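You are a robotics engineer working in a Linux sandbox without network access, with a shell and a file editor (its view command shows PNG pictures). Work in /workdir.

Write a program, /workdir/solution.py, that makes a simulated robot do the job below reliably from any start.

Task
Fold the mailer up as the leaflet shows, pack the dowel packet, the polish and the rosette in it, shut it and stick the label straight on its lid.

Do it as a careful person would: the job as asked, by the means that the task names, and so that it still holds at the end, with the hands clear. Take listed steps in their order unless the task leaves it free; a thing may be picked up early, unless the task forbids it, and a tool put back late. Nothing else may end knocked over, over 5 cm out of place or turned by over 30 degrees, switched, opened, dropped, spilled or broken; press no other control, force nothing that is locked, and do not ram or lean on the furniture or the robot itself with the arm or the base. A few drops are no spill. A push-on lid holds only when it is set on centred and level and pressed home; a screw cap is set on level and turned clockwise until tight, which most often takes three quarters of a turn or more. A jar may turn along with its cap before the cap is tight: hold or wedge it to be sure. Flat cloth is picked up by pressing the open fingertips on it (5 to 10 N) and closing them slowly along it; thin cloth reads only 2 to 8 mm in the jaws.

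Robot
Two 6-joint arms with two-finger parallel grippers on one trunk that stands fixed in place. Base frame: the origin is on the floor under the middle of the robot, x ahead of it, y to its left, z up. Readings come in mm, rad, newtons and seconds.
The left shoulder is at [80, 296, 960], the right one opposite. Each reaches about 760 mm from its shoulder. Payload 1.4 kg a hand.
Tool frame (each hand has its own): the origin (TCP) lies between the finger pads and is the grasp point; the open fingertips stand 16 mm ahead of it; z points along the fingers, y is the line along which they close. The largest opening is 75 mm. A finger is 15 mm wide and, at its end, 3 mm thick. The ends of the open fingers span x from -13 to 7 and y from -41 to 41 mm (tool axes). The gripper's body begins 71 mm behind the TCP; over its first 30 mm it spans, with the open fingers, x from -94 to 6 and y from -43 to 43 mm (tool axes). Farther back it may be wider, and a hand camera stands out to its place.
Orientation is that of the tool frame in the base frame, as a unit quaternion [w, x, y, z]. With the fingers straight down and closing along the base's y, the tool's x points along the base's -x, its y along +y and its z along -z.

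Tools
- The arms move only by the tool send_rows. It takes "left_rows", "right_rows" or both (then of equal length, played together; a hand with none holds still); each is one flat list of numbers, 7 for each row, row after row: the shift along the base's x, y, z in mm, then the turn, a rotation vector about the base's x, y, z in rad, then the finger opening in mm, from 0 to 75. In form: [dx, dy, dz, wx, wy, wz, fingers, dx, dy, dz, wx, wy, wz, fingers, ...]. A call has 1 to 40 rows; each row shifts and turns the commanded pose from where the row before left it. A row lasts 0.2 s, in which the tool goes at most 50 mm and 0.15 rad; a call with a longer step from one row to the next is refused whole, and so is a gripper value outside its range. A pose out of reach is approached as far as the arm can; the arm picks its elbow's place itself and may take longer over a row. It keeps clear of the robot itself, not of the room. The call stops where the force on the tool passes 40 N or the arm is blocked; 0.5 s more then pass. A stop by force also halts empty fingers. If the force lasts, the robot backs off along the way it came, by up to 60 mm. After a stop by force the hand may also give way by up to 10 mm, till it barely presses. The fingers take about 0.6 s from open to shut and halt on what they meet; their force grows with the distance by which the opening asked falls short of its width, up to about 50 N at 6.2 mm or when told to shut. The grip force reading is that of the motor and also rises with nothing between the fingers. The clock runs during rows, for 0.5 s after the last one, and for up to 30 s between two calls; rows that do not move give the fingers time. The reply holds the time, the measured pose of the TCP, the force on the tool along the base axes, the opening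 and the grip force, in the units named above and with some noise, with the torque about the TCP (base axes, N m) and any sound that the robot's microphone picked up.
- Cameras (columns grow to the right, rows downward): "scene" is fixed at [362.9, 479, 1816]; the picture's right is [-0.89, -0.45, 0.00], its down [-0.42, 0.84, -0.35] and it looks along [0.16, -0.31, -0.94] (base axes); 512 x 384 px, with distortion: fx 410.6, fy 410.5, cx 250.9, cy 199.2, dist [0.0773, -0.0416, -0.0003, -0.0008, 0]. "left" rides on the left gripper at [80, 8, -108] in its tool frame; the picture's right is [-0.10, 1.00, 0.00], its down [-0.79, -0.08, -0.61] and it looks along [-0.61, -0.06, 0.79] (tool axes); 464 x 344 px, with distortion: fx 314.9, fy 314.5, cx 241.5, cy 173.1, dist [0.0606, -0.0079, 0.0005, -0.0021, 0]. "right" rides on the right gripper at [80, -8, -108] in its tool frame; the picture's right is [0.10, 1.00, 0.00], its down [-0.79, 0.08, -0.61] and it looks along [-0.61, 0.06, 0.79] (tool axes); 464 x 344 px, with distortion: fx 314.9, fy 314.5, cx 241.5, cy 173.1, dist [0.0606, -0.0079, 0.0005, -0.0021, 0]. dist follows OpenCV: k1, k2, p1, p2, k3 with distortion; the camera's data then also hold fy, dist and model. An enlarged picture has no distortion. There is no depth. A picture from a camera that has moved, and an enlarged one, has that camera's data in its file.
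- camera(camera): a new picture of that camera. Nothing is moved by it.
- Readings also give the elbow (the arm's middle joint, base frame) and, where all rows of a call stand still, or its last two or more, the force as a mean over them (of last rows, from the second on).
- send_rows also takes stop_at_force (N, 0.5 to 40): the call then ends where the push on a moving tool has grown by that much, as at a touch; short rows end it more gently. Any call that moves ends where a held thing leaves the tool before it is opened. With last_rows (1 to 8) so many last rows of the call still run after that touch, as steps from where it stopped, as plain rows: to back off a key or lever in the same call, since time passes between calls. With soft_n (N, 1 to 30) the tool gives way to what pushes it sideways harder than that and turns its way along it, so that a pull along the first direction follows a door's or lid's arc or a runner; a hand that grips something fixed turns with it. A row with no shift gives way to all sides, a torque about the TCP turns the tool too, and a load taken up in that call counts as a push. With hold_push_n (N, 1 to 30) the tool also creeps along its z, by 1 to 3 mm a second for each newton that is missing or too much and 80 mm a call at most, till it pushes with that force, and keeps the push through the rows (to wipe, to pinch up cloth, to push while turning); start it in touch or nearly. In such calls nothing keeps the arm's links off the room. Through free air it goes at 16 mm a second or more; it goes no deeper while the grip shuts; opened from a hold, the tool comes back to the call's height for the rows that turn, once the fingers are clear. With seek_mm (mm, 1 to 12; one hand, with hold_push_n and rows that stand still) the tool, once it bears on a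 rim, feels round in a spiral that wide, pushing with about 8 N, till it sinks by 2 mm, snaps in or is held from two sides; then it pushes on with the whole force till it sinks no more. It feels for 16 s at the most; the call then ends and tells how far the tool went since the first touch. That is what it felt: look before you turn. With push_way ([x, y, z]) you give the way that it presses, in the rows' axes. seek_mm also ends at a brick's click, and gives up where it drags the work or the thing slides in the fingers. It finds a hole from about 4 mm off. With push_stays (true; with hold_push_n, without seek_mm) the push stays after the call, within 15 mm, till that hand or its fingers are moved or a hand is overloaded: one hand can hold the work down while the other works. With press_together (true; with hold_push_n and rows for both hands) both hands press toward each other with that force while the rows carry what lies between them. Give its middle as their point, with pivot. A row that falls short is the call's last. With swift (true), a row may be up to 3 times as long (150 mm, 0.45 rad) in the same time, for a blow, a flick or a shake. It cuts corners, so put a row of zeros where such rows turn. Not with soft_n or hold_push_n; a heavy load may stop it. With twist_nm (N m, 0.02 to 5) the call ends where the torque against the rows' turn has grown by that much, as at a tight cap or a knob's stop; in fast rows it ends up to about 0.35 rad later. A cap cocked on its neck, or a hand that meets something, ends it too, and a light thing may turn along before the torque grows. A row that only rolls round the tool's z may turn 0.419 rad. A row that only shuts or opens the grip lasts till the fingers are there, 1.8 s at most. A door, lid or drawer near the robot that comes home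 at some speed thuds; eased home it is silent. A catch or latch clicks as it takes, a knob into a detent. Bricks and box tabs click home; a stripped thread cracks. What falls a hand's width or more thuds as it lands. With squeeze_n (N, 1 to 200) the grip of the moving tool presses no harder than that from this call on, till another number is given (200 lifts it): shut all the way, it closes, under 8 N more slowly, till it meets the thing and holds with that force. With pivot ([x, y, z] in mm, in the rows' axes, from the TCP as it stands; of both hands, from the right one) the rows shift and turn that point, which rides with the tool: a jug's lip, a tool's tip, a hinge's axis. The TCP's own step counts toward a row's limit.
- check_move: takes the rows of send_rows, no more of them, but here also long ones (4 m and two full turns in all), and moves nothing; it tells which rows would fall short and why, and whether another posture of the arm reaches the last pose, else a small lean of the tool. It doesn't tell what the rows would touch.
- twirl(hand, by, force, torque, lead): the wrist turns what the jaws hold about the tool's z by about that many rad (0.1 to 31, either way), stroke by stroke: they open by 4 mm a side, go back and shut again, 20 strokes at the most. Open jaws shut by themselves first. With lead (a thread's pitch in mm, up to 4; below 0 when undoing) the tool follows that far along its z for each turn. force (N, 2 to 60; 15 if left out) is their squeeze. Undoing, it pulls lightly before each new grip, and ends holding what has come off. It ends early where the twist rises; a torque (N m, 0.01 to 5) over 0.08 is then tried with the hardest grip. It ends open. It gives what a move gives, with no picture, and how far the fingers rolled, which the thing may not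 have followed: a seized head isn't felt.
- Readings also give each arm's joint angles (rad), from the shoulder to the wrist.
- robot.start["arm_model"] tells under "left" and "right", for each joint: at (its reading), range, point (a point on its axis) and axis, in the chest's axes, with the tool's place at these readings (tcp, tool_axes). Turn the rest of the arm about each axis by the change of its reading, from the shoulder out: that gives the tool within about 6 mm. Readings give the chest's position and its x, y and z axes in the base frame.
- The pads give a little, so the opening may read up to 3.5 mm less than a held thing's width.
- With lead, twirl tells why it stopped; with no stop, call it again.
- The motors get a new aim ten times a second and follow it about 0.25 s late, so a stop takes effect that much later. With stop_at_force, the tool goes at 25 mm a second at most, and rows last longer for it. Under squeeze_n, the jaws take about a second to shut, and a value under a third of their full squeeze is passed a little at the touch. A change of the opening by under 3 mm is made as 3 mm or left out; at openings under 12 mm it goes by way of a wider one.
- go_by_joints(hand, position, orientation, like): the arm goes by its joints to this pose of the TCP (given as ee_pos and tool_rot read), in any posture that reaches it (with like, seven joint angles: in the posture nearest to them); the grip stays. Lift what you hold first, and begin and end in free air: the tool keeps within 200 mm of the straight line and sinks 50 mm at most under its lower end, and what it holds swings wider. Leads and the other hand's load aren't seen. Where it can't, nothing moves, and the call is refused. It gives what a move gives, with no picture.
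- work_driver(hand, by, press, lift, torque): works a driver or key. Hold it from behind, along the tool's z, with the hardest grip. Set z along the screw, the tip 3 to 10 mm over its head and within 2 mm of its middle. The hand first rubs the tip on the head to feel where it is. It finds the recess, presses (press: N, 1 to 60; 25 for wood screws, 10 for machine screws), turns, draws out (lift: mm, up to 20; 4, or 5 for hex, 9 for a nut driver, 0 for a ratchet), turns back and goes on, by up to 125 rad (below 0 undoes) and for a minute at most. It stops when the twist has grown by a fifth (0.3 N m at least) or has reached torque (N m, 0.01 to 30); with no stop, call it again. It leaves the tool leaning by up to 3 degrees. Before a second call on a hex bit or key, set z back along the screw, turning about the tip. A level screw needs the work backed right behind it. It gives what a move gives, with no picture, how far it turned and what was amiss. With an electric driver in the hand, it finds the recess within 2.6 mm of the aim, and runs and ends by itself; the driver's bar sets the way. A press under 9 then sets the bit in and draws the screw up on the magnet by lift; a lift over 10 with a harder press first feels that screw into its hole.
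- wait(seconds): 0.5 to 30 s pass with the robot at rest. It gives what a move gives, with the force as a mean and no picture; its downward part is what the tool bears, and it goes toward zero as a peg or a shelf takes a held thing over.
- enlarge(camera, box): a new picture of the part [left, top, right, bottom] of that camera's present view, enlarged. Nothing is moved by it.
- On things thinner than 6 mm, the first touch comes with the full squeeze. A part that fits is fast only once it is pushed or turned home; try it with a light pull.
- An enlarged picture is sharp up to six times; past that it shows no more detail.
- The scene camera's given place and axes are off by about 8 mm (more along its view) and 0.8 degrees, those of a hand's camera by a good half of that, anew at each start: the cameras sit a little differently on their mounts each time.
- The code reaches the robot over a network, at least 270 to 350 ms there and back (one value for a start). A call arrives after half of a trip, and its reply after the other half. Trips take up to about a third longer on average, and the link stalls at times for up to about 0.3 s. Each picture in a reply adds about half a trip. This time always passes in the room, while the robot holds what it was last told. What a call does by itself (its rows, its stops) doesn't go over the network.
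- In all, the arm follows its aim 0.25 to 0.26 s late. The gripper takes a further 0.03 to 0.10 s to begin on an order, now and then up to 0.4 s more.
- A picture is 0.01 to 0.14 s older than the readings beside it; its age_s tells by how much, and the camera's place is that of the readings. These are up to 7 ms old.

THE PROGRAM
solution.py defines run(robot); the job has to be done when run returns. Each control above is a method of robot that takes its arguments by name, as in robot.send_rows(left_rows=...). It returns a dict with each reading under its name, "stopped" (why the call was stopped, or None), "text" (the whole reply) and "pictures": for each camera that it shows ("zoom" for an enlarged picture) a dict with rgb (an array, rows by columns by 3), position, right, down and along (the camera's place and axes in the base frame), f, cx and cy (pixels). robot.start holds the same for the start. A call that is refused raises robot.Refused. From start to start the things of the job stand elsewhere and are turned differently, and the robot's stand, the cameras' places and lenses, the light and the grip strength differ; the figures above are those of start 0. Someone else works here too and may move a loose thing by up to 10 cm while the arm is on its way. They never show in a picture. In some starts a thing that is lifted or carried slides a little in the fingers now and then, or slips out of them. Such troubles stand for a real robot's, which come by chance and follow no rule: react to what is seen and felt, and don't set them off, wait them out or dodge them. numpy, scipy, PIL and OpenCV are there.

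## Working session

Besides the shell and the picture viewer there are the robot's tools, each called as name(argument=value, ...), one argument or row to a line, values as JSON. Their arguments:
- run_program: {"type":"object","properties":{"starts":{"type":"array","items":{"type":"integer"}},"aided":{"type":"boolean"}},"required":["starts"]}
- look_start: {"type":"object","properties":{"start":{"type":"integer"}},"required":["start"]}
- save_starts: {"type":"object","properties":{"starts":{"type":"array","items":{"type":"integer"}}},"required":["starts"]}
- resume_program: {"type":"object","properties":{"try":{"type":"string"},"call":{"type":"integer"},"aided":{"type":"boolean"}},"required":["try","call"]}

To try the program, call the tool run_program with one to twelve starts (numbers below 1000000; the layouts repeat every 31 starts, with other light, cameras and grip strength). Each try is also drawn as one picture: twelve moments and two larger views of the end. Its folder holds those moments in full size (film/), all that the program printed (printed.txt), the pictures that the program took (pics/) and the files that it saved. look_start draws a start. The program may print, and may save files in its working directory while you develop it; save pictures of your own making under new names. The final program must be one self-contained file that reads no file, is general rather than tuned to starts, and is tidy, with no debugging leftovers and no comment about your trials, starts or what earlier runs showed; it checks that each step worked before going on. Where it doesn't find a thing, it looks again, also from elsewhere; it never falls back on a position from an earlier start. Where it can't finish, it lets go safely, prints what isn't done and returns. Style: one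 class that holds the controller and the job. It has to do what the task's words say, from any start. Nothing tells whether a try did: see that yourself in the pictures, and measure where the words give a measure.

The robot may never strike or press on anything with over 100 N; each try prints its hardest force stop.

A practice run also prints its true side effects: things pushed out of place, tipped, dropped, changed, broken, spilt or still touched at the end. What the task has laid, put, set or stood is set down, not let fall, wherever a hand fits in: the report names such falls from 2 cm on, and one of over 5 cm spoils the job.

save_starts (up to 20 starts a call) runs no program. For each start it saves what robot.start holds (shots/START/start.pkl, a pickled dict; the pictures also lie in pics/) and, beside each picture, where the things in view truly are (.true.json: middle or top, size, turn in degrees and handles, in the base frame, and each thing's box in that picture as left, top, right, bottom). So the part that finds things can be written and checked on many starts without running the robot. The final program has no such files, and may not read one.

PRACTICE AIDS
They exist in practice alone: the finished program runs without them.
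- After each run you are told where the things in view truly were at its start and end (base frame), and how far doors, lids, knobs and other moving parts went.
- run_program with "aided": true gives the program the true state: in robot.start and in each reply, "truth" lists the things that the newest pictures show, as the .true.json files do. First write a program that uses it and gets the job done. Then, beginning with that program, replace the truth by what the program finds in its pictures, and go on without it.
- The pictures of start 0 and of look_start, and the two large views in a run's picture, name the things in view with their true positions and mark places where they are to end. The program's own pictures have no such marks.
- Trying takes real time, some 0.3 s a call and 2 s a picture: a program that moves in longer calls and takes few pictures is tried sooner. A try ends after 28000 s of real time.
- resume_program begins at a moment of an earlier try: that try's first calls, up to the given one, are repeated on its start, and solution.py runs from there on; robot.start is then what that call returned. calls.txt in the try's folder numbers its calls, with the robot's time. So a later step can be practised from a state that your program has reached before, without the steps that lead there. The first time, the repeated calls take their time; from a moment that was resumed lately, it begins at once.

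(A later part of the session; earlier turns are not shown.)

```bash
cd /workdir/dev; cat src/50_plan.py src/40_find.py
```

```text
    # ---------------------------------------------------------------- planning

    def lay_out(self, angles, creases, script, choices, *holds):
        """All ways to work on some creases, one for each (drawback, settings), and all holds for the other hand.

        Ways in which the fingers come near card that these creases do not carry count as worse."""
        ways = [script(*settings) for _, *settings in choices]
        cards = [card_points({**angles, **s["folds"]}) for s in ways[0]]
        work = {key: np.array([[s[key] for s in way] for way in ways], float) for key in ("tip", "R", "opening", "force")}
        gap, carried = np.full(len(ways), 7.0), np.any([RIDES[name] for name in creases], 0)[SOURCE]
        for i, card in enumerate(cards):
            card = cKDTree(card[~carried & (card[:, 2] > 2 * CARD)])
            gap = np.minimum(gap, finger_gap(card, *(work[key][:, i] for key in ("tip", "R", "opening"))))
        return dict(work, settings=choices, ways=ways, cards=[cKDTree(card) for card in cards], hands=list(SIDES), gap=gap,
                    cost=[choice[0] for choice in choices] + (7 - gap) ** 2, holds=holds and self.clear_of(holds, cards))

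    @staticmethod
    def presses(areas, count=12000):
        """Ways to press on one of some areas, each given by its x and y limits and its drawback; and their level."""
        rng = np.random.default_rng(1)
        opening = rng.choice((0.0, 36.0, 62.0), count)
        angles = rng.uniform((0, -58, -180), (360, 58, 180), (count, 3))
        angles[opening > 0, 2] = 0
        Rs = Rotation.from_euler("ZYZ", angles, degrees=True).as_matrix() @ DOWN
        area, half = np.array(areas, float)[rng.integers(len(areas), size=count)], np.abs(Rs[:, :2, 1].T * opening / 2).T
        low, high = np.sort(area[:, :4].reshape(-1, 2, 2)).transpose(2, 0, 1) + [half, -half]
        tips = np.c_[low + rng.random((count, 2)) * (high - low), CARD + sole(Rs)]
        holds = dict(tip=np.stack([tips, tips + 10 * Z - 35 * Rs[..., 2]], 1), R=np.stack([Rs, Rs], 1),
                     opening=np.c_[opening, opening], cost=np.abs(angles[:, 1]) / 15 + area[:, 4] + 2 * (opening == 0))
        return {key: value[(high >= low).all(1)] for key, value in holds.items()}, 9

    @staticmethod
    def clamps(sides=(), front=False, lid=None):
        """Ways to hold finished walls, or a lid with this frame by an edge, between the jaws; and their level."""
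        if lid:
            found = [(lid[0] @ vec(s * 66, y, CARD / 2) + lid[1], -85 * R[:, 2], R, abs(slope - 35) / 10 + (165 - y) / 10)
                     for s, y, slope, flip in product((1, -1), (145, 155, 165), range(15, 60, 10), (1, -1))
                     for R in [lid[0] @ tool_axes(vec(-s * cos(slope), -sin(slope), 0), flip * Z)] if R[2, 0] > 0 or y < 150]
        else:
            spots = [(vec(SIDES[side] * 89.7, y, 42), X) for side, y in product(sides, range(-30, 13, 6))]
            spots += [(vec(s * x, -51.6, 42), Y) for x in range(22, 65, 7) for s in (1, -1) if front]
            found = [(tip + up * Z, (28 - up) * Z - 40 * R[:, 2] * [1, 1, 0] if front else 25 * (Z - R[:, 2]), R, abs(lean) / 20 + up)
                     for (tip, across), up, lean, flip in product(spots, (0, 4) if front else (0,), range(-60, 61, 5), (1, -1))
                     for R in [pusher(across, 0, lean, flip)]]
        tips, backs, Rs, costs = (np.array(part) for part in zip(*found))
        return dict(tip=np.stack([tips, tips + backs], 1), R=np.stack([Rs, Rs], 1), opening=np.full((len(tips), 2), CLAMP),
                    cost=costs), 300 if lid else 60

    @staticmethod
    def props(count=4000):
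        """Ways to stand the shut fingers against the back wall, so that they nudge the mailer ahead; and their level."""
        x, z, *angles = np.random.default_rng(1).uniform((-45, 30, -60, -65, -180), (45, 46, -12, 65, 180), (count, 5)).T
        Rs = Rotation.from_euler("XYZ", np.transpose(angles), degrees=True).as_matrix() @ DOWN
        corner = sole(turn(X, 90) @ Rs)
        tips = np.c_[x, 50 + corner, z]
        return dict(tip=np.stack([tips, tips + 14 * Y - 35 * Rs[..., 2]], 1), R=np.stack([Rs, Rs], 1),
                    opening=np.zeros((count, 2)), cost=np.abs(x) / 8 + corner / 4), 58

    @staticmethod
    def clear_of(kinds, cards):
        """Those of some kinds of holds that keep clear of the card as it moves, and of all of it above their level."""
        swept, clear = cKDTree(np.unique(np.concatenate(cards).round(), axis=0)), []
        moving = [card[np.abs(card - cards[0]).max(1) > 1] for card in cards]
        for holds, level in kinds:
            local = HAND[:, :3] + np.multiply.outer(holds["opening"][:, 0] / 2, HAND[:, 3])[..., None] * Y
            balls = holds["tip"][:, :, None] + (local @ holds["R"][:, 0].transpose(0, 2, 1))[:, None]
            gap = swept.query(balls, distance_upper_bound=80)[0] - CARD / 2 + TOUCH[:len(HAND)] - HAND[:, 4]
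            avoided = cKDTree(np.concatenate(moving + [cards[0][cards[0][:, 2] > level]]))
            fingers = avoided.query(balls[:, :, :22], distance_upper_bound=40)[0] - HAND[:22, 4]
            k = np.flatnonzero((gap.min((1, 2)) > 4) & (fingers.min((1, 2)) > 5))[:700]
            if holds["opening"][0, 0] == CLAMP:
                k = k[finger_gap(cKDTree(cards[0]), holds["tip"][k, 0], holds["R"][k, 0], CLAMP) > 5]
            clear.append({key: value[k] for key, value in holds.items()})
        return dict({key: np.concatenate([holds[key] for holds in clear]) for key in clear[0]}, cards=[swept, swept])

    def rate(self, hand, options, place):
        """The options that this hand can do at a place: their numbers, their room to spare and the arm's balls."""
        M, origin = box_frame(place)
        q, slack = self.solve(hand, origin + options["tip"] @ M.T, M @ options["R"])
        k = np.flatnonzero(slack.min(1) > 0.07)
        balls = self.balls(hand, q[k], options["opening"][k])
        spare = 80 * slack[k].min(1)
        for i, card in enumerate(options["cards"]):
            spare = np.minimum(spare, self.gaps(balls[:, i], card, place, touch=TOUCH).min(1))
        return k[spare > 3], spare[spare > 3], balls[spare > 3]

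    def choose(self, work, place):
        """The best hand, way and hold for a piece of work at a place, or None."""
        holds, best, (M, origin) = work["holds"], dict(score=-np.inf), box_frame(place)
        for hand in work["hands"]:
            k, spare, balls = self.rate(hand, work, place)
            if len(k) and holds:
                j, free, others = self.rate(OTHER[hand], holds, place)
                free = np.minimum(free, origin[0] + holds["tip"][j, 0] @ M[0] - self.edge - 5)
                if not len(j):
                    continue
                first = np.argsort(holds["cost"][j] - np.minimum(free, 15))[:300]
                j, free, others = j[first], free[first], others[first]
            merits = np.minimum(spare, 15) - work["cost"][k]
            for i in np.argsort(-merits)[:12]:
                plan = dict(settings=work["settings"][k[i]], hand=hand, way=work["ways"][k[i]], score=merits[i])
                if merits[i] <= best["score"]:
                    break
                if not holds:
                    best = plan
                    continue
                path, radii = balls[i].reshape(-1, 3), np.tile(RADII, len(balls[i]))
                apart = (cdist(others[:, 0].reshape(-1, 3), path) - radii).min(1).reshape(len(j), -1)
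                apart = np.minimum((apart - RADII).min(1) - 6, free)
                pressed = holds["tip"][j, 0, 2] < 25
                press = pressed * needed_press(holds["tip"][j, 0], work["tip"][k[i]], work["force"][k[i]])
                scores = merits[i] + np.minimum(apart, 15) - 15 - holds["cost"][j] - np.maximum(press - 9, 0)
                scores[(apart < 3) | (press > 24)] = -np.inf
                for n in np.argsort(-scores)[:8]:
                    if scores[n] <= best["score"]:
                        break
                    hold = [stop(tip, holds["R"][j[n], 0], holds["opening"][j[n], 0]) for tip in holds["tip"][j[n]]]
                    force = pressed[n] * np.clip(1.7 * press[n], 15, 22)
                    sunk = self.sunk(OTHER[hand], origin + M @ hold[0]["tip"], M @ hold[0]["R"], force)
                    if ((np.minimum(self.clearance(sunk), (cdist(sunk, path) - radii).min(1)) - RADII)[22:UPPER_ARM] > 0).all():
                        best = dict(plan, hold=hold, press=force, score=scores[n])
        return best if "way" in best else None

    def sunk(self, hand, tip, R, force):
        """The balls of an arm as it is commanded in order to press down: the robot keeps these clear of itself."""
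        q = self.solve(hand, tip, R)[0]
        return self.balls(hand, q - force * self.true_pose(hand, q)[2][2] / STIFFNESS, 0.0)

    def handles(self):
        """Grips by which the mailer can be slid: a press on it, the fingers spread in the notch, or the front wall."""
        angle = self.angles["front wall"]
        if self.angles["lid"] + self.angles["back wall"] > 165:
            return [stop(vec(0, 0, LABEL_SPOT[2] + 3), None)]
        if angle < 14:
            notches = [stop(vec(0, -105, 4), pusher(X, 0, lean, flip), 18) for lean, flip in product((-2, -12), (1, -1))]
            return [stop(vec(0, y, CARD + 3), None) for y in (0, -75)] + notches * (angle < 5)
        if angle < 60:
            notch = PANELS["front wall"]["hinge"] + turn(X, -angle) @ vec(0, -46.5, 0)
            return [stop(notch + R @ vec(-7, 0, 8), R, 17) for roll, pitch in product((0, -16, 16), (-18, 0, 18))
                    for R in [turn(Y, roll) @ turn(X, pitch) @ tool_axes(-Z, X)]]
        spots = [(-30, 0, 0), (30, 25, 0), (-30, -25, 0)] + [(30, 0, 90 - angle)] * int(angle < 80)
        fronts = [stop(placed(self.angles, "front wall", vec(x, -95, CARD / 2)) + 8 * R[:, 2], R, CLAMP)
                  for flip, (x, lean, tilt) in product((-1, 1), spots) for R in [pusher(Y, tilt, lean, flip)]]
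        sides = [stop(vec(s * 89.7, y, z), pusher(X, 0, lean, flip), CLAMP) for (y, z, lean, flip), (side, s) in
                 product(((-14, 40, 40, -1), (-27, 40, 25, -1), (-12, 46, 25, 1), (0, 46, 30, 1)), SIDES.items())
                 if locked(self.angles, side)]
        return fronts + sides

    def handle_pose(self, hand, grip, Ms, origins):
        tips = origins + Ms @ grip["tip"]
        return tips, reaching(self.chain[hand]["foot"], tips) if grip["R"] is None else Ms @ grip["R"]

    def routes(self):
        """All places to which the mailer can be slid, what that costs, and a function that gives the legs there."""
        axes = [self.place[i] + step * np.arange(np.floor((low - self.place[i]) / step), (high - self.place[i]) / step + 1)
                for i, (low, high, step) in enumerate([(self.edge - 20, 580, 15), (-130, 440, 15)])]
        axes.append(self.place[2] + 7.5 * np.arange(48))
        cells = np.stack(np.meshgrid(*axes, indexing="ij"), -1)
        shape, cells = cells.shape[:3], cells.reshape(-1, 3)
        start = np.abs(cells - self.place).sum(1).argmin()
        Ms, origins = Rotation.from_euler("z", cells[:, 2:], degrees=True).as_matrix(), cells * [1, 1, 0] + TABLE * Z

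        card = card_points(self.angles)
        balance = Ms[:, 0] @ card.mean(0) + origins[:, 0] - self.edge
        clearance = np.minimum(balance - 20, 30)
        rim = np.concatenate([PANELS[name]["rim"] @ R.T + t for name, (R, t) in panel_frames(self.angles).items()])
        for point in rim[np.unique(np.round(rim / 20), axis=0, return_index=True)[1]]:
            points = Ms @ point + origins
            clearance = np.minimum(clearance, self.clearance(points) - 3)
        valid = np.flatnonzero(clearance >= min(10, clearance[start] - 2))

        tree, edges = cKDTree(card_points(pushed_back(self.angles))), []
        grips = [grip for grip in self.handles() if grip["R"] is None
                 or (tree.query(grip["tip"] + HAND[22:, :3] @ grip["R"].T)[0] > HAND[22:, 4] + 6).all()
                 and (grip["opening"] < 20 or finger_gap(tree, grip["tip"], grip["R"], grip["opening"]) > 5)]
        modes = list(product(sorted(SIDES.keys() - self.carried), grips[:9]))
        if not modes:
            raise Failure("the mailer offers no hold by which to slide it")
        size, number = len(cells), np.arange(len(cells)).reshape(shape)
        for m, (hand, grip) in enumerate(modes, 1):
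            tips, Rs = self.handle_pose(hand, grip, Ms[valid], origins[valid])
            q, slack = self.solve(hand, tips, Rs)
            slack = np.minimum(slack, self.solve(hand, tips - 45 * Rs[..., 2], Rs)[1])
            k = (slack > 0.08) & ((grip["R"] is not None) | (cells[valid, 2] == cells[start, 2]))
            k &= (grip["R"] is not None) | (origins[valid, 0] + Ms[valid, 0] @ grip["tip"] > self.edge + 15)
            balls = self.balls(hand, q[k], grip["opening"])
            wrist = (balls[:, len(HAND):][:, :3] - origins[valid[k], None]) @ Ms[valid[k]]
            k[k] = (self.gaps(balls, touch=TOUCH).min(1) > 5) & (tree.query(wrist, distance_upper_bound=52)[0] > 52).all(1)
            usable = np.zeros(size, bool)
            usable[valid[k]] = True
            here = valid[k]
            edges += [(here, here + m * size, np.full(len(here), 300.0 + m)), (here + m * size, here, np.ones(len(here)))]
            for step in product((-1, 0, 1), repeat=3):
                there = np.roll(number, step, (0, 1, 2)).ravel()[here]
                ok = usable[there] & (np.abs(cells[there] - cells[here])[:, :2].max(1) < 16) & any(step)
                weight = np.linalg.norm(np.multiply(step, (15, 15, 20))) * (1 + (30 - clearance[there[ok]]) / 10)
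                edges.append((here[ok] + m * size, there[ok] + m * size, weight))
        a, b, weight = (np.concatenate(part) for part in zip(*edges))
        cost, previous = dijkstra(csr_matrix((weight, (a, b)), ((len(modes) + 1) * size,) * 2), indices=start,
                                  return_predecessors=True)
        k = np.flatnonzero(np.isfinite(cost[:size]) & (clearance > 14) & (balance > 50))

        def first_leg(i):
            nodes = [k[i]]
            if k[i] == start:
                return None
            while nodes[0] != start:
                nodes.insert(0, previous[nodes[0]])
            nodes = np.array(nodes[1:])
            end = np.flatnonzero(nodes < size)[0]
            path = cells[nodes[:end] % size]
            path[:, 2] = np.unwrap(path[:, 2], period=360)
            return *modes[nodes[0] // size - 1], path

        return cells[k], cost[k] + 15 * (30 - clearance[k]), first_leg

    def best_place(self, works, places, costs):
        """The number of the place that suits the first piece of work and as many of the next as can be."""
        def reach(hand, options):
            few = self.rng.permutation(len(options["tip"]))[:40]
            tips = origins[going, None, None] + np.einsum("pij,wsj->pwsi", Ms[going], options["tip"][few, 1::3])
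            slack = self.solve(hand, tips, Ms[going, None, None] @ options["R"][few, 1::3])[1].min(2)
            return np.clip(slack - 0.05, 0, 0.2).sum(1)

        pool = self.rng.permutation(len(places))[:2500]
        Ms = Rotation.from_euler("z", places[pool, 2:], degrees=True).as_matrix()
        origins, ease, going = places[pool] * [1, 1, 0] + TABLE * Z, -costs[pool] / 1500, np.ones(len(pool), bool)
        for work in works:
            best = np.zeros(len(pool))
            best[going] = np.max([np.minimum(reach(hand, work), 2 * reach(OTHER[hand], work["holds"]) if work["holds"] else 2)
                                  for hand in work["hands"]], 0)
            going &= best > 0
            ease += going * (2 + np.minimum(best, 2) / 2)
        tried, best = [], (0, None)
        for i in pool[np.argsort(-ease)]:
            if len(tried) >= (40 if best[0] > 50 * len(works) else 120):
                break
            if any(np.abs(np.r_[places[i, :2] - p[:2], 3 * wrap(places[i, 2] - p[2])]).max() < 25 for p in tried):
                continue
            tried.append(places[i])
            total = -costs[i] / 150
            for n, work in enumerate(works):
                plan = total + 75 * (len(works) - n) > best[0] and self.choose(work, places[i])
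                if not plan:
                    break
                total += 60 + plan["score"]
            if total > best[0]:
                best = total, i
        self.note("best", best[0], len(works), len(tried))
        return best[1]

    # ---------------------------------------------------------------- finding things

    def tints(self, pic):
        """How much lighter, redder and yellower than the table each pixel is."""
        tone = np.log(cv2.GaussianBlur(pic["rgb"].astype(np.float32), (0, 0), 0.7) + 12)
        zone = GRID[::4, ::4]
        zone = zone[(np.abs(zone[..., 0] - max(self.edge, 330) - 170) < 160) & (np.abs(zone[..., 1] - 100) < 500)]
        uv, sights = project(zone, pic), unit(zone - pic["at"])
        u, v = uv[(sample(pic["hidden"], uv, 1) == 0) & (sights @ pic["R"][:, 2] > 0.3) & (sights[:, 2] < -0.3)].astype(int).T
        tones = tone[v, u] if len(u) > 20 else tone[pic["hidden"] == 0]
        r, g, b = np.moveaxis(tone - np.median(tones[tones.mean(1) <= np.percentile(tones.mean(1), 60)], 0), -1, 0)
        return (r + g + b) / 3, r - g, g - b

    def find_blank(self, pic, yaws=range(-180, 180, 4)):
        """The mailer's place, by its shape among all that is coloured like card."""
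        _, red, yellow = self.tints(pic)
        card = np.clip(np.minimum(red / 0.08, yellow / 0.12), 0, 1) - 0.5
        view = sample(card * (pic["hidden"] == 0), project(GRID, pic)).astype(np.float32)
        points, best = card_points(self.angles) - BALANCE, (-1, None)
        sight = (MIDDLE if self.place is None else box_frame(self.place)[1]) - pic["at"]
        for yaw in yaws:
            shape, turned = np.zeros((161, 161), np.uint8), points @ turn(Z, yaw).T
            shape[tuple(np.round(80 + (turned - np.outer(turned[:, 2], sight / sight[2]))[:, :2] / CELL).astype(int).T)] = 1
            shape = cv2.morphologyEx(shape, cv2.MORPH_CLOSE, disc(2))
            kernel = 2.5 * shape - 1.5 * cv2.dilate(shape, disc(5))
            scores = cv2.filter2D(view, -1, kernel / np.abs(kernel).sum(), borderType=cv2.BORDER_CONSTANT)
            if scores.max() > best[0]:
                middle = GRID.reshape(-1, 3)[scores.argmax()] - turn(Z, yaw) @ BALANCE
                best = scores.max(), vec(middle[0], middle[1], yaw)
        return best[1] if best[0] > 0.2 else None

    def card_mask(self, pic):
        M, origin = box_frame(self.place)
        mask = np.zeros(pic["hidden"].shape, np.uint8)
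        for name, (R, t) in panel_frames(self.angles).items():
            points = (PANELS[name]["rim"] @ R.T + t) @ M.T + origin
            points = points[(points - pic["at"]) @ pic["R"][:, 2] > 30]
            if len(points) > 2:
                cv2.fillConvexPoly(mask, hull(project(points, pic)).astype(np.int32), 1)
        return cv2.dilate(mask, disc(int(8 * pic["f"] / np.linalg.norm(origin - pic["at"])) + 1))

    def find_table(self, pic):
        """The table's front edge and its right end: the first long straight steps out from the blank."""
        light, red, yellow = self.tints(pic)
        plain = (np.hypot(red, yellow) < 0.2) & (pic["hidden"] == 0) & (self.card_mask(pic) == 0)
        view = sample(np.where(plain, light, np.nan), project(GRID, pic), np.nan)

        def first_step(rows, start):
            steps = np.ma.masked_invalid(rows[:-3] - rows[3:])
            sizes = np.where(steps.count(1) > 15, np.ma.median(np.abs(steps), 1).filled(0), 0)[:start]
            found = np.flatnonzero(sizes > 0.12)
            low = max(found[-1] - 5, 0) if len(found) else 0
            return low + np.argmax(sizes[low:low + 6]) + 1.5

        M, origin = box_frame(self.place)
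        row, column = ((origin + M @ BALANCE - GRID[0, 0])[:2] / CELL).astype(int)
        front = first_step(view[:, 110:320], row)
        end = first_step(view[int(front) + 5:int(front) + 130].T, column - 60)
        self.edge, self.end = GRID[0, 0, :2] + CELL * vec(front, end)

    def find_label(self, pic, height=FEEDER[2]):
        """The label's middle and the heading of its free end, where the barcode is; None if it is not in view."""
        light, red, yellow = self.tints(pic)
        paper = (light > 0.55) & (np.hypot(red, yellow) < 0.2) & (pic["hidden"] == 0)
        best = (12, None)
        for contour in blobs(paper):
            points = hull(on_plane(hull(contour), pic, TABLE + height)[:, :2])
            middle, size, yaw = cv2.minAreaRect(points)
            misfit = np.linalg.norm(np.sort(size) - LABEL) + 50 * (1 - cv2.contourArea(points) / (np.prod(size) + 1))
            if misfit < best[0] and middle[0] > self.edge - 30:
                best = misfit, (vec(*middle, TABLE + height), yaw + 90 * (size[0] < size[1]))
        if best[1] is None:
            return None
        middle, yaw = best[1]
        strip = block(26 * X, (20, 36, 0))[:, :2]
        ends = [sample(light, project(np.c_[strip, 0 * strip[:, 0]] @ turn(Z, a).T + middle, pic)).mean()
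                for a in (yaw, yaw + 180)]
        return middle, wrap(yaw + 180 * np.argmin(ends))

    def held_label(self, hand, side):
        """How far the held label's far edge lies ahead and to the left of the fingertips, and how far it is turned."""
        tip = self.pose(hand)[0]
        axes = box_frame(self.place)[0] @ tool_axes(vec(0, side * cos(43), -sin(43)), -side * X)
        pic = self.zoom(tip + 30 * axes[:, 2], 330)
        light, red, yellow = self.tints(pic)
        for contour in blobs((light > 0.55) & (np.hypot(red, yellow) < 0.2)):
            sights, eye = rays(contour * 1.0, pic) @ axes, (pic["at"] - tip) @ axes
            _, left, ahead = (eye - sights * eye[0] / sights[:, :1]).T
            far = ahead > ahead.max() - 12
            middle = (left[far].max() + left[far].min()) / 2
            if abs(np.ptp(left[far]) - LABEL[0]) < 5 and abs(middle) < 25 and abs(ahead.max() - OVERHANG) < 18:
                edge = far & (np.abs(left - middle) < 24)
                slope, reach = np.polyfit(left[edge] - middle, ahead[edge], 1)
                skew = np.degrees(np.arctan(slope))
                self.note("held label", reach, middle, skew, np.ptp(left[far]))
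                return *(turn(Z, skew) @ vec(reach, middle, 0))[:2], skew
        return OVERHANG, 0.0, 0.0

    def find_things(self, pic):
        """The things to pack that lie on the table in this picture, by their colours and outlines."""
        light, red, yellow = self.tints(pic)
        free = (pic["hidden"] == 0) & (self.card_mask(pic) == 0)
        found = {}
        for contour in blobs(((red + yellow > 0.16) | (light > 0.55)) & free):
            seen, inside = hull(contour), filled(light.shape, contour)
            middle = on_plane(np.argwhere(filled(light.shape, seen)).mean(0)[::-1], pic, TABLE + 9.5)
            coloured = inside & (red + yellow > 0.16)
            if not (self.edge < middle[0] < 850 and middle[1] > self.end and coloured.sum() > 0.3 * inside.sum()):
                continue
            hue = np.degrees(np.arctan2(yellow[coloured].mean(), red[coloured].mean()))
            white = (inside & (light > 0.8) & (red + yellow < 0.35)).sum() / inside.sum()
            name = "polish" if hue < 25 else "dowel packet" if hue > 66 or white > 0.15 else "rosette"
            for yaw in range(0, 180, 3) if THINGS[name][1] else [0]:
                points = block(middle, THINGS[name], yaw)
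                model = hull(project(points, pic))
                shared = cv2.intersectConvexConvex(seen, model)[0]
                match = shared / (cv2.contourArea(seen) + cv2.contourArea(model) - shared)
                if match > found.get(name, {}).get("match", 0.6):
                    found[name] = dict(match=match, middle=middle, yaw=yaw, points=points, hue=hue, white=white)
        return found

    def find_clutter(self, pic):
        """Points over all else that stands on the table; what is large may be as tall as its outline allows."""
        light, red, yellow = self.tints(pic)
        known = self.card_mask(pic) | pic["hidden"]
        for points in [thing["points"] for thing in self.things.values()] + [self.feeder] * (len(self.feeder) > 0):
            known |= cv2.dilate(filled(known.shape, hull(project(points, pic))).astype(np.uint8), disc(3))
        mask = (((np.hypot(red, yellow) > 0.15) | (light > 0.5)) & (known == 0)).astype(np.uint8)
        mask = cv2.morphologyEx(cv2.morphologyEx(mask, cv2.MORPH_CLOSE, disc(2)), cv2.MORPH_OPEN, disc(1))
        view = (sample(mask, project(GRID, pic)) > 0) & (GRID[..., 0] > self.edge + 12) & (GRID[..., 1] > self.end + 12)
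        points = [np.zeros((0, 3))]
        for contour in blobs(view):
            column = GRID[::3, ::3][cv2.dilate(filled(view.shape, contour).astype(np.uint8), disc(1))[::3, ::3] > 0]
            points += [column + 10 * Z, column + 25 * Z]
            for z in range(40, 400, 15) if len(column) > 80 else ():
                column = column[sample(cv2.dilate(mask, disc(3)), project(column + z * Z, pic), 1) > 0]
                points.append(column + z * Z)
        self.clutter = np.concatenate(points)
        self.map_room()

    def note_label(self, found):
        if found:
            middle, yaw = self.label = found
            self.feeder = np.r_[block(middle - 43 * turn(Z, yaw) @ X, FEEDER, yaw),
                                block(middle, (*LABEL[::-1], 0), yaw) + FEEDER[2] * Z]
            self.map_room()
```

```bash
cd /workdir/dev; cat src/20_arm.py; cat wrap.py
```

```text
class MailerJob:
    """The controller of both arms, and the job."""

    def __init__(self, robot):
        self.robot = robot
        self.now = robot.start
        self.lens = robot.start["pictures"]
        self.rng = np.random.default_rng(0)
        self.chain, self.mount, self.fix, self.apex = {}, {}, {}, {}
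        self.aim, self.command, self.friction, self.doubt, self.way, self.grip = {}, {}, {}, {}, {}, {}
        self.scene_fix, self.corrected = np.zeros(6), {hand: 0 * Z for hand in SIDES}
        self.sightings, self.away = [], list(SIDES)
        self.place, self.angles = None, dict.fromkeys(NAMES[1:], 0.0)
        self.best, self.tries, self.clicks = dict(self.angles), Counter(), 0
        self.edge, self.end, self.clutter, self.things = 0.0, -1000.0, np.zeros((0, 3)), {}
        self.label, self.feeder, self.packed, self.carried = None, np.zeros((0, 3)), {}, {}
        self.map_room()
        for hand in SIDES:
            self.chain[hand] = self.read_chain(robot.start["arm_model"][hand])
            self.fix[hand] = np.zeros(len(ARM_ERRORS))
            self.chain[hand]["zero"] += self.chain[hand]["at"] - self.solve(hand, *self.true_pose(
                hand, self.chain[hand]["at"])[:2])[0]
            self.fix[hand] = ARM_USUAL.copy()
            self.aim[hand], self.command[hand] = self.joints(hand), self.joints(hand)
            self.friction[hand], self.doubt[hand], self.way[hand] = FRICTION.copy(), np.diag(DOUBT ** 2), np.zeros(6)
            self.grip[hand] = 75.0
            p, R = self.forward(hand, self.aim[hand])[:2]
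            self.mount[hand] = R.T @ (self.lens[hand]["position"] - p), R.T @ camera_axes(self.lens[hand])

    # ---------------------------------------------------------------- kinematics

    def read_chain(self, model):
        lift = vec(*self.now["chest position"]).round(-1)
        axes, points = unit(np.array(model["axis"], float)[JOINTS]), np.array(model["point"])[JOINTS] + lift
        u, _, vt = np.linalg.svd(np.array(model["tool_axes"], float).T)
        tcp, wrist = np.array(model["tcp"]) + lift, points[4] + axes[4] * dot(points[5] - points[4], axes[4])
        foot = vec(*points[0, :2], points[1, 2])
        return dict(at=np.array(model["at"])[JOINTS], range=np.array(model["range"])[JOINTS], point=points, axis=axes,
                    tcp=tcp, R=u @ vt, foot=foot, hand=(tcp - wrist) @ u @ vt + TIP, zero=np.zeros(6),
                    sign=np.where([1, 0, 0, 0, 1, 1], -np.sign(axes[0, 2]), 1),
                    bones=np.linalg.norm(np.diff([foot, *points[1:4], wrist], axis=0), axis=1))

    def forward(self, hand, q):
        """TCP pose by the motors' model, with the joints' points and axes."""
        c = self.chain[hand]
        R, t, points, axes = np.eye(3), np.zeros(3), [], []
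        for point, axis, angle in zip(c["point"], c["axis"], q - c["at"]):
            points.append(R @ point + t)
            axes.append(R @ axis)
            R = R @ exp(axis * angle)
            t = points[-1] - R @ point
        return R @ c["tcp"] + t, R @ c["R"], np.array(points), np.array(axes)

    def true_pose(self, hand, q, fix=None):
        """Fingertip pose with the calibration applied, and its Jacobian."""
        fix = self.fix[hand] if fix is None else fix
        p, R, points, axes = self.forward(hand, q + fix[:6])
        sag = fix[18:21] * levers(p, R, points, axes) / 100
        move = sag @ cross(axes[1:4], p - points[1:4]) + fix[21:25] @ unit(np.diff(points[:5], axis=0))
        tilt = exp(fix[9:12])
        R = tilt @ exp(sag @ axes[1:4]) @ R
        tip = tilt @ (p + move - MIDDLE) + MIDDLE + fix[6:9] + R @ TIP
        return tip, R, np.vstack([cross(axes, p + R @ TIP - points).T, axes.T])

    def solve(self, hand, tips, Rs):
        """Rough joint angles for many poses at once, and how far they keep from the joints' limits."""
        c, fix = self.chain[hand], self.fix[hand]
        tilt, (offset, upper, fore, knuckle) = exp(fix[9:12]), c["bones"] + fix[21:25]
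        Rs = tilt.T @ Rs
        w = (tips - MIDDLE - fix[6:9]) @ tilt + MIDDLE - Rs @ c["hand"] - c["foot"]
        out = unit(w * [1, 1, 0])
        side, z = cross(Z, out), Rs[..., 2]
        pitch = np.arctan2(dot(z, out), z[..., 2]) % (2 * np.pi)
        r, h = dot(w, out) - offset - knuckle * np.sin(pitch), w[..., 2] - knuckle * np.cos(pitch)
        bend = np.arccos(np.clip((r * r + h * h - upper ** 2 - fore ** 2) / (2 * upper * fore), -1, 1))
        lean = np.arctan2(r, h) - np.arctan2(fore * np.sin(bend), upper + fore * np.cos(bend))
        q = np.stack([-np.arctan2(out[..., 1], out[..., 0]), lean, bend, pitch - lean - bend,
                      np.arcsin(np.clip(dot(z, side), -1, 1)),
                      np.arctan2(-dot(Rs[..., 0], side), dot(Rs[..., 1], side))], -1)
        q = q * c["sign"] + c["zero"] - fix[:6]
        low, high = c["range"].T
        return q, np.minimum(np.minimum(q - low, high - q).min(-1), bend - 0.3)

    def balls(self, hand, q, opening):
        """Centres of the balls that cover an arm, for many joint angles at once."""
        c, fix = self.chain[hand], self.fix[hand]
        a = np.moveaxis((q + fix[:6] - c["zero"]) * c["sign"], -1, 0)[..., None]
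        out = X * np.cos(a[0]) - Y * np.sin(a[0])
        side = cross(Z, out)
        bones = c["bones"] + fix[21:25]
        points = [c["foot"] + bones[0] * out]
        for length, pitch in zip(bones[1:], np.cumsum(a[1:4], 0)):
            along = out * np.sin(pitch) + Z * np.cos(pitch)
            points.append(points[-1] + length * along)
        z, y = along * np.cos(a[4]) + side * np.sin(a[4]), side * np.cos(a[4]) - along * np.sin(a[4])
        y = y * np.cos(a[5]) + cross(y, z) * np.sin(a[5])
        local = HAND[:, :3] + c["hand"] + np.multiply.outer(opening, HAND[:, 3])[..., None] * Y / 2
        links = [points[i] + u * (points[i + 1] - points[i]) + off * cross(along, side) for i, u, off, _ in ARM]
        centres = np.concatenate([points[3][..., None, :] + local @ np.stack([cross(y, z), y, z], -2),
                                  np.stack(links, -2)], -2)
        return (centres - MIDDLE) @ exp(fix[9:12]).T + MIDDLE + fix[6:9]

    def inverse(self, hand, tip, R, q=None):
        """Joint angles for a true fingertip pose."""
        weight = vec(1, 1, 1, 120, 120, 120)
        low, high = self.chain[hand]["range"].T + [[0.03], [-0.03]]
        low[2] += 0.25
        q = np.clip(self.solve(hand, tip, R)[0] if q is None else q, low, high)
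        for _ in range(30):
            p1, R1, J = self.true_pose(hand, q)
            e = np.r_[tip - p1, log(R @ R1.T)] * weight
            if np.linalg.norm(e) < 0.05:
                break
            J = J * weight[:, None]
            step = np.linalg.solve(J.T @ J + 10 * np.eye(6), J.T @ e)
            q = np.clip(q + step * min(1.0, 0.4 / np.abs(step).max()), low, high)
        if np.linalg.norm(e) > 5:
            raise Failure(f"the {hand} hand cannot reach {np.round(tip)}")
        return q

    def joints(self, hand):
        """The motors' angles, steadied with the reading of the TCP."""
        q = np.array(self.now[hand + "_joint angles"], float)[JOINTS]
        p, _, points, axes = self.forward(hand, q)
        J = cross(axes, p - points).T
        return q + J.T @ np.linalg.solve(J @ J.T + 200 ** 2 * np.eye(3), self.now[hand + "_ee_pos"] - p)

    def links(self, hand):
        return self.joints(hand) - PLAY * self.way[hand]

    def pose(self, hand):
        return self.true_pose(hand, self.links(hand))[:2]

    def goal(self, hand):
        return self.true_pose(hand, self.aim[hand])[:2]

    def width(self, hand):
        return self.now[hand + "_gripper_width"]

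    # ---------------------------------------------------------------- motion

    def call(self, name, **args):
        try:
            reply = getattr(self.robot, name)(**args)
        except self.robot.Refused as refusal:
            self.aim = {hand: self.links(hand) for hand in SIDES}
            raise Failure(f"the robot refused a call ({refusal})") from None
        if "left_ee_pos" in reply:
            self.now = reply
            self.clicks += "click" in reply["text"]
        return reply

    def play(self, hand, plan, **options):
        """Send a list of (commanded joint angles, opening); tells whether the hand got to its end."""
        for first in range(0, len(plan), 40):
            commands, openings = zip((self.command[hand], None), *plan[first:first + 40])
            poses = [self.forward(hand, command)[:2] for command in commands]
            rows = [float(value) for (p0, R0), (p1, R1), opening in zip(poses, poses[1:], openings[1:])
                    for value in (*(p1 - p0), *log(R1 @ R0.T), opening)]
            reply = self.call("send_rows", **{hand + "_rows": rows}, **options)
            self.command[hand], self.grip[hand] = commands[-1], openings[-1]
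            if reply["stopped"]:
                # A stop makes both arms slack, so one that was pressing has to press again.
                other = OTHER[hand]
                command, aim = self.command[other], self.aim[other]
                self.resync(hand)
                self.resync(other)
                if np.abs(command - aim).max() > 0.07:
                    self.aim[other] = aim
                    self.play(other, [(q, self.grip[other]) for q in np.linspace(self.command[other], command, 10)[1:]])
                return False
            if short := re.search(r"out of reach.*?row (\d+).*?short by ([\d.]+) mm", reply["text"]):
                row = int(short[1])
                share = min(float(short[2]) / (np.linalg.norm(poses[row][0] - poses[row - 1][0]) + 0.1), 1)
                self.resync(hand)
                self.command[hand] = commands[row] + (commands[row - 1] - commands[row]) * share
                return False
        return True

    def resync(self, hand):
        self.command[hand], self.aim[hand] = self.joints(hand), self.links(hand)
        self.doubt[hand][:6, :6] += np.diag((4 * DOUBT[:6]) ** 2)

    def burden(self, hand, q):
        """How the joints' friction scales with the weight that they bear in a posture."""
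        return np.r_[1, (0.05, 0.6, 0.85) + np.abs(levers(*self.forward(hand, q))) / (400, 700, 330), 1, 1]

    def track(self, hand, path):
        """Commands that take the joints along (angles, opening, force), ahead of their friction, and ease out."""
        plan, last, at = [], self.command[hand], self.links(hand)
        lead = np.clip((last - at) / (self.friction[hand] * self.burden(hand, at) + PLAY), -1, 1)
        for q, grip, force in path:
            friction, moves = self.friction[hand] * self.burden(hand, q), np.abs(q - at) > DEADBAND
            self.way[hand] = np.where(moves, np.sign(q - at), self.way[hand])
            lead, at = np.where(moves, self.way[hand], lead), np.where(moves, q, at)
            steps = [at + lead * (friction + PLAY)]
            if force is not None:
                give = self.true_pose(hand, q)[2][:3].T @ force / STIFFNESS
                ahead = np.where(np.abs(q - self.aim[hand]) > 4e-4, lead, np.tanh(give / 0.005))
                steps = [q + give + ahead * (friction + PLAY)]
            if not plan and np.abs(steps[0] - q + self.aim[hand] - last).max() > 0.01:
                steps.insert(0, steps[0] - q + self.aim[hand])
            for step in steps:
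                (p0, R0), (p1, R1) = self.forward(hand, last)[:2], self.forward(hand, step)[:2]
                n = int(max(np.linalg.norm(p1 - p0) / 46, np.linalg.norm(log(R1 @ R0.T)) / 0.135)) + 1
                plan += [(last + (step - last) * (i + 1) / n, grip) for i in range(n)]
                last = step
            self.aim[hand] = q
        before = plan[-2][0] if len(plan) > 1 else self.command[hand]
        return plan[:-1] + [(before + share * (last - before), plan[-1][1]) for share in (0.55, 0.85, 1, 1)]

    def learn_friction(self, hand, before, most=np.inf):
        """After a move through free air, the joints' lags show their friction and where the command truly stands.

        If the hand ends more than so many mm off its goal, it is the command that is in doubt."""
        if np.linalg.norm(self.pose(hand)[0] - self.goal(hand)[0]) > most:
            self.doubt[hand][:6, :6] += np.diag((10 * DOUBT[:6]) ** 2)
        q, way = self.joints(hand), self.way[hand]
        burden, inverse = way * self.burden(hand, q), np.linalg.inv(self.true_pose(hand, q)[2])
        surplus = self.command[hand] - q - burden * self.friction[hand]
        k = (np.abs(q - before) > 0.002) | (way * surplus > 0)
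        H, P = np.c_[inverse, np.diag(burden)][k], self.doubt[hand] + np.diag(DRIFT ** 2)
        noise = inverse[k] * (DOUBT[:6] / 3) ** 2 @ inverse[k].T + 0.0025 ** 2 * np.eye(k.sum())
        gain = P @ H.T @ np.linalg.inv(H @ P @ H.T + noise)
        change = gain @ surplus[k]
        self.command[hand], self.doubt[hand] = self.command[hand] - inverse @ change[:6], P - gain @ H @ P
        self.friction[hand] = np.clip(self.friction[hand] + change[6:], 0.4 * FRICTION, 2 * FRICTION)

    def trace(self, hand, stops, step):
        """Joint path along straight lines through stops of (tip, axes, opening, force); None keeps a value."""
        q, grip, path = self.aim[hand], self.grip[hand], []
        p0, R0 = self.goal(hand)
        for stop in stops:
            p1, R1, opening, force = (*stop, None, None, None)[:4]
            p1, R1 = p0 if p1 is None else p1, R0 if R1 is None else R1
            start, grip = grip, grip if opening is None else float(opening)
            spin = log(R1 @ R0.T)
            n = int(max(np.linalg.norm(p1 - p0) / step, np.linalg.norm(spin) / min(0.12, step / 100),
                        abs(grip - start) / (2 * step))) + 1
            for u in (np.arange(n) + 1) / n:
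                q = self.inverse(hand, p0 + (p1 - p0) * u, exp(spin * u) @ R0, q)
                path.append((q, start + (grip - start) * u, force))
            p0, R0 = p1, R1
        return path

    def move(self, hand, *stops, step=15.0, exact=None, rest=0, **options):
        """Go through some stops; tells whether nothing stopped the hand."""
        before, error, plan = self.joints(hand), self.error(hand), self.track(hand, self.trace(hand, stops, step))
        free = self.play(hand, plan + plan[-1:] * (1 if exact else rest), **options)
        return free and (not exact or self.error(hand) < error + 11 and self.settle(hand, before, exact))

    def error(self, hand):
        (p, R), (goal, axes) = self.pose(hand), self.goal(hand)
        return np.linalg.norm(np.r_[p - goal, 50 * log(R @ axes.T)])

    def settle(self, hand, before, exact):
        """Correct a move till the tips are within so many mm of their goal; if they are held up, take that back."""
        friction, doubt, shift = self.friction[hand], self.doubt[hand].copy(), 0
        for again in (True, True, True, False):
            command = self.command[hand]
            self.learn_friction(hand, before)
            before, shift = self.joints(hand), shift + command - self.command[hand]
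            if self.error(hand) < (exact if again else exact + 3):
                return True
            if not again:
                self.friction[hand], self.doubt[hand], self.command[hand] = friction, doubt, self.command[hand] + shift
            if not self.play(hand, self.track(hand, [(self.aim[hand], self.grip[hand], None)])):
                break
        self.note("NOT SETTLED", hand, self.error(hand))
        return False

    def map_room(self, without=None):
        """Work out how far each place over the table is from all that stands on it, but for the mailer."""
        groups = [thing["points"] for name, thing in self.things.items() if name != without]
        index = np.round((np.concatenate([self.clutter, self.feeder, *groups]) - GRID[0, 0]) / (2 * CELL)).astype(int)
        free = np.ones((*GRID[::2, ::2].shape[:2], 64), bool)
        free[tuple(index[((index >= 0) & (index < free.shape)).all(1)].T)] = free[-1, -1, -1] = False
        self.room = 2 * CELL * distance_transform_edt(free).astype(np.float32) - 2

    def clearance(self, points):
        """How far points are from the robot's stand and from the things on the table."""
        x, y, z = np.moveaxis(points, -1, 0)
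        plate = np.hypot(np.maximum(x - 182, 0), np.maximum(z - 865, 0))
        feet = np.hypot(np.maximum(np.hypot(x - 60, np.abs(y) - 300) - 76, 0), np.maximum(z - 985, 0))
        index = np.moveaxis(points - GRID[0, 0], -1, 0) / (2 * CELL)
        return np.min([plate, feet, map_coordinates(self.room, index, order=1, mode="nearest")], 0)

    def gaps(self, balls, card=None, place=None, other=None, touch=0.0):
        """Each ball's distance from the table, the card, the robot's body, the other things and the other arm."""
        gap = np.hypot(np.maximum(balls[..., 2] - TABLE, 0), np.maximum(self.edge - balls[..., 0], 0))
        if card is not None:
            M, origin = box_frame(place)
            gap = np.minimum(gap, card.query((balls - origin) @ M, distance_upper_bound=100)[0] - CARD / 2)
        gap += touch
        gap[..., :UPPER_ARM] = np.minimum(gap[..., :UPPER_ARM], self.clearance(balls[..., :UPPER_ARM, :]))
        if other is not None:
            gap = np.minimum(gap, (cdist(balls.reshape(-1, 3), other) - RADII).min(1).reshape(gap.shape))
        return gap - RADII

    def surroundings(self, hand):
        other = self.balls(OTHER[hand], self.links(OTHER[hand]), self.width(OTHER[hand]))
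        card = None if self.place is None else cKDTree(card_points(self.angles))
        return card, self.place, other

    def free_route(self, hand, goal, opening, load, wanted):
        """Postures that lead to a goal round whatever is in the way: two trees grow toward each other."""
        start, around = self.aim[hand], self.surroundings(hand)
        low, high = self.chain[hand]["range"].T + [[0.1], [-0.1]]
        low[2] += 0.45

        def spare(q):
            return self.gaps(self.balls(hand, q, opening), *around) - load * (np.arange(len(RADII)) < 2)

        def advance(a, b):
            q = line(a, b, 0.035)
            needs = [np.minimum(gap + 40 * np.abs(q - end).max(1)[:, None], margin) for end, gap in ends]
            blocked = (spare(q) < np.minimum(*needs)).any(1)
            return np.r_[[a], q][blocked.argmax() * 3 // 4] if blocked.any() else b

        def backed(q, scatter):
            _, R, J = self.true_pose(hand, q)
            shift = self.rng.random(2) @ [Z, -R[:, 2]] + self.rng.normal(0, 0.25, 3)
            return q + scatter * np.clip(np.linalg.solve(J, np.r_[70 * shift, self.rng.normal(0, 0.06, 3)]), -0.6, 0.6)

        ends, trees = [(end, spare(end) - 1.5) for end in (start, goal)], ([[start]], [[goal]])
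        for i in range(900):
            margin = np.interp(i, (100, 500), (wanted, 11))
            if i % 4 < 2:
                tree = trees[1 - i % 2]
                target = backed(tree[self.rng.integers(len(tree))][-1], min(i, 1))
            else:
                target = start + (goal - start) * self.rng.random() + self.rng.normal((0, -0.4, 0, 0.25, 0, 0), 0.3)
            target, halves = np.clip(target, low, high), []
            for tree in trees[::1 if i % 2 else -1]:
                route = min(tree, key=lambda route: np.abs(route[-1] - target).sum())
                halves.append(route + [advance(route[-1], target)])
                target = halves[-1][-1]
                if np.abs(target - route[-1]).max() > 0.02:
                    tree.append(halves[-1])
            if np.array_equal(halves[0][-1], halves[1][-1]):
                route, short = (halves[0] + halves[1][-2::-1])[::1 if i % 2 else -1], [start]
                while len(route) > 1:
                    skip = next((n for n in range(len(route) - 1, 1, -1) if advance(route[0], route[n]) is route[n]), 1)
                    route = route[skip:]
                    short.append(route[0])
                return short
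        raise Failure(f"the {hand} arm finds no free way")

    def travel(self, hand, goal, opening=None, load=0.0):
        """Go by the joints through free air; a load reaches that far round the fingertips."""
        opening = self.grip[hand] if opening is None else opening
        for margin in (25, 45, 60):
            route = self.free_route(hand, goal, opening, load, margin)
            self.away = [other for other in self.away if other != hand] + [hand]
            path = [(q, opening, None) for a, b in zip(route, route[1:]) for q in line(a, b, 0.075)]
            plan, before = self.track(hand, path), self.joints(hand)
            empty = self.width(hand) < self.grip[hand] + 3
            if self.play(hand, plan + plan[-1:], **dict(squeeze_n=200) if empty else {}):
                return self.learn_friction(hand, before, 25)
        raise Failure(f"the {hand} arm met something on its way")

    def go(self, hand, tip, R, opening=None, load=0.0):
        self.travel(hand, self.inverse(hand, tip, R), opening, load)

    def park(self, *hands):
        """Take these hands aside, the one that moved last first."""
        for hand in [hand for hand in self.away[::-1] if hand in hands]:
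            out = vec(0.45, -0.9 * SIDES[hand], 0)
            self.go(hand, self.chain[hand]["foot"] + 270 * out, turn(Z, heading(out)) @ DOWN)
            self.away.remove(hand)
            self.fix[hand][6:9] -= self.corrected[hand]
            self.corrected[hand] = 0 * Z

import pickle,json,sys,os,time,traceback,glob,subprocess
from job import *
del run
def fmt(x):
    if isinstance(x,(np.ndarray,float,np.floating)): return np.round(x,1).tolist()
    return x
LOC={'mailer':(0,0),'mailer back wall':(0,78.2),'mailer front wall':(0,-77.8),'mailer lid':(0,154.4)}
for s_,n_ in((1,'right'),(-1,'left')):
    for k_,v_ in{'back ear':(112,76.7),'front ear':(112.2,-76.6),'inner wall':(178.8,0),'outer wall':(120,0),'wall top':(149.8,0),'lid wing':(101,155.4)}.items():LOC[f'mailer {n_} {k_}']=(s_*v_[0],v_[1])
def truepose(T):
    T=[t for t in T if t['name'] in LOC and t['centre'][2]<743]
    a=np.array([complex(*LOC[t['name']]) for t in T]);b=np.array([complex(*t['centre'][:2]) for t in T])
    z=((b-b.mean())*np.conj(a-a.mean())).sum();z/=abs(z);o=b.mean()-z*a.mean();return vec(o.real,o.imag,np.degrees(np.angle(z)))
STD={'time','chest position','chest axes'}|{h+'_'+k for h in SIDES for k in('ee_pos','tool_rot','wrist_force','moment','gripper_width','grip_force','joint angles','elbow')}
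def short(n): return ''.join(w[0] for w in n.split())
def pname(t): return t['name'][7:].replace('lid wing','wing').replace('lid tuck','tuck').replace('tuck flap','tuck')
def upgrade(s):
    for k,v in dict(away=['right','left'],corrected={h:0*Z for h in SIDES},best=dict(s.angles),tries=Counter(),clicks=0,packed={},carried={}).items(): s.__dict__.setdefault(k,v)
class Dev(MailerJob):
    def __init__(s,robot,resume=None):
        f=open('log.txt','w')
        if resume:
            s.__dict__.update(pickle.load(open(glob.glob(f'/workdir/runs/{resume[0]}*/st_{resume[1]}.pkl')[0],'rb')));s.robot=robot
            if s.feeder is None: s.feeder=np.zeros((0,3))
            s.map_room();upgrade(s)
            if 'friction' not in s.__dict__: s.friction={h:FRICTION.copy() for h in SIDES};s.doubt={h:np.diag(DOUBT**2) for h in SIDES}
        else:
            s.n=0;s.truth={};s.fresh=[];super().__init__(robot);s.upd(robot.start)
        s.f=f;s.keep=True
    def upd(s,r):
        if r.get('truth'): s.fresh=[t['name'] for t in r['truth']]
        for t in r.get('truth') or []: s.truth[t['name']]=t
    def say(s,*a): print(f'[{s.n}]',*map(fmt,a),file=s.f,flush=True)
    note=say
    def mark(s,name=''):
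        pickle.dump({k:v for k,v in s.__dict__.items() if k not in('robot','f','room')},open(f'st_{s.n}.pkl','wb'));s.say('MARK',name,'t',s.now['time'])
    def call(s,name,**k):
        if s.now['time']>getattr(s,'cap',1e9): raise TimeoutError('cap')
        before={h:s.joints(h) for h in SIDES};r=super().call(name,**k);s.n+=1;s.upd(r)
        if name=='send_rows' and getattr(s,'verbose',0):
            for h in SIDES:
                if h+'_rows' in k:
                    D=lambda a:' '.join(f'{v:5.2f}' for v in np.degrees(a));q=s.joints(h);M,o=box_frame(s.place)
                    s.say(h[0],len(k[h+'_rows'])//7,'dq',D(q-before[h]),'| lag',D(s.command[h]-q),'| e',D(s.aim[h]-s.links(h)),'| w',D(s.friction[h]),(s.pose(h)[0]-s.goal(h)[0])@M)
        if r.get('stopped'): s.say('STOPPED',r['stopped'])
        for l in r['text'].split('\n'):
            if name=='send_rows' and l.split(':')[0] not in STD and 'joints allow' not in l and 'mean force' not in l and 'stops so far' not in l and 'stopped in' not in l: s.say('TEXT',l[:300])
        return r
    def force(s,h): return np.array(s.now[h+"_wrist_force"],float)
    def look(s,hand=None,box=None):
        pic=super().look(hand,box)
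        if s.keep:
            name=f"p{s.n:04d}{(hand or 's')[0]}"
            cv2.imwrite(name+'.png',pic['rgb'][:,:,::-1])
            d={k:v for k,v in pic.items() if k not in('rgb','warmth','light','hidden')}
            d.update(hidden=cv2.imencode('.png',pic['hidden'])[1],truth={n:s.truth[n] for n in s.fresh},place=s.place,angles=dict(s.angles),poses={h:(*s.pose(h),s.width(h),s.links(h)) for h in SIDES})
            pickle.dump(d,open(name+'.pic','wb'))
        return pic
    def tang(s):
        return ' '.join(short(pname(t))+'='+str(int(t['now'])) for t in s.truth.values() if t.get('now') and t['name'] in s.fresh)
    def take_truth(s):
        for t in s.truth.values():
            if 'now' in t and pname(t) in s.angles and t['name'] in s.fresh: s.angles[pname(t)]=float(t['now'])
    def st(s,h,tag=''):
        p,R=s.pose(h);g,G=s.goal(h);M,o=box_frame(s.place)
        s.say(tag,h[0],'tipM',(p-o)@M,'err',(p-g)@M,'rerr',np.degrees(np.linalg.norm(log(R@G.T))),'F',s.force(h)@M,'g',s.width(h))
    def tq(s,h,tag=''):
        q=s.joints(h);p,R,pts,ax=s.forward(h,q);J=np.vstack([cross(ax,p-pts).T/1000,ax.T]);t=-J.T@np.r_[s.force(h),s.now[h+'_moment']];lag=s.command[h]-q
        s.say(tag,h[0],'lag',np.degrees(lag),'tq',np.round(t,2).tolist(),'K',(t/lag).round().tolist(),'F',s.force(h))
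    def W(s,p,R=None,g=None,F=None):
        M,o=box_frame(s.place)
        return (None if p is None else o+M@vec(*p),None if R is None else M@R,g,None if F is None else M@vec(*F))
    def snap(s,name='',p=(0,0,20),w=420):
        pic=s.zoom(s.W(p)[0],w);t=s.truth.get('mailer inside');s.say(name,s.tang(),'| in',t and (t.get('top'),t['yaw']));return pic
    def closeup(s,h):
        if getattr(s,'peeking',1): s.look(h,(170,110,310,215))
    def where(s,e): return [f.name for f in traceback.extract_tb(e.__traceback__)][1:]
    def go_on(s,first,last=99,cap=1e9,most=9):
        s.cap=s.now['time']+cap;s.most=most
        try:
            for name,step in list(s.steps().items())[first:last]:
                s.persist(step);s.mark('STEP '+name)
            s.park(*SIDES)
        except Exception: s.say(traceback.format_exc())
    def begin(s,name):
        super().begin(name)
        if name in getattr(s,'stop_before',()): raise TimeoutError('stop before '+name)
        if s.tries[name]>getattr(s,'most',9): raise TimeoutError('tries '+name)
        s.watching=name in getattr(s,'watched',())
    def watch(s):
        if getattr(s,'watching',0): s.peek('')
    def peek(s,tag='peek'):
        if getattr(s,'peeking',1): s.snap(tag,w=520,p=(0,30,30))
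    def check(s,*outcomes):
        t=time.process_time();s.inspect(*outcomes);s.say('seen',s.place,' '.join(f'{short(n)}={a:.0f}' for n,a in s.angles.items() if abs(a)>.5),'| true',s.tang(),s.tplace(),round(time.process_time()-t,1))
    def tplace(s):
        t=s.truth.get('mailer inside');m=s.truth.get('mailer');return t and (t.get('top') or t.get('centre'),t['yaw']),m and (m['centre'],m['yaw'])
def loadpic(f):
    d=pickle.load(open(f[:-4]+'.pic','rb'));d['rgb']=cv2.imread(f[:-4]+'.png')[:,:,::-1].copy();d['hidden']=cv2.imdecode(d['hidden'],0)
    rgb=cv2.GaussianBlur(d['rgb'].astype(np.float32),(0,0),.7);d['warmth']=1.25*rgb[...,0]-rgb[...,2];d['light']=100*np.log(rgb.mean(2)+20)
    return d
def loadstate(run,n):
    s=Dev.__new__(Dev);s.__dict__.update(pickle.load(open(glob.glob(f'/workdir/runs/{run}*/st_{n}.pkl')[0],'rb')));s.f=sys.stdout;upgrade(s);s.map_room();return s
```

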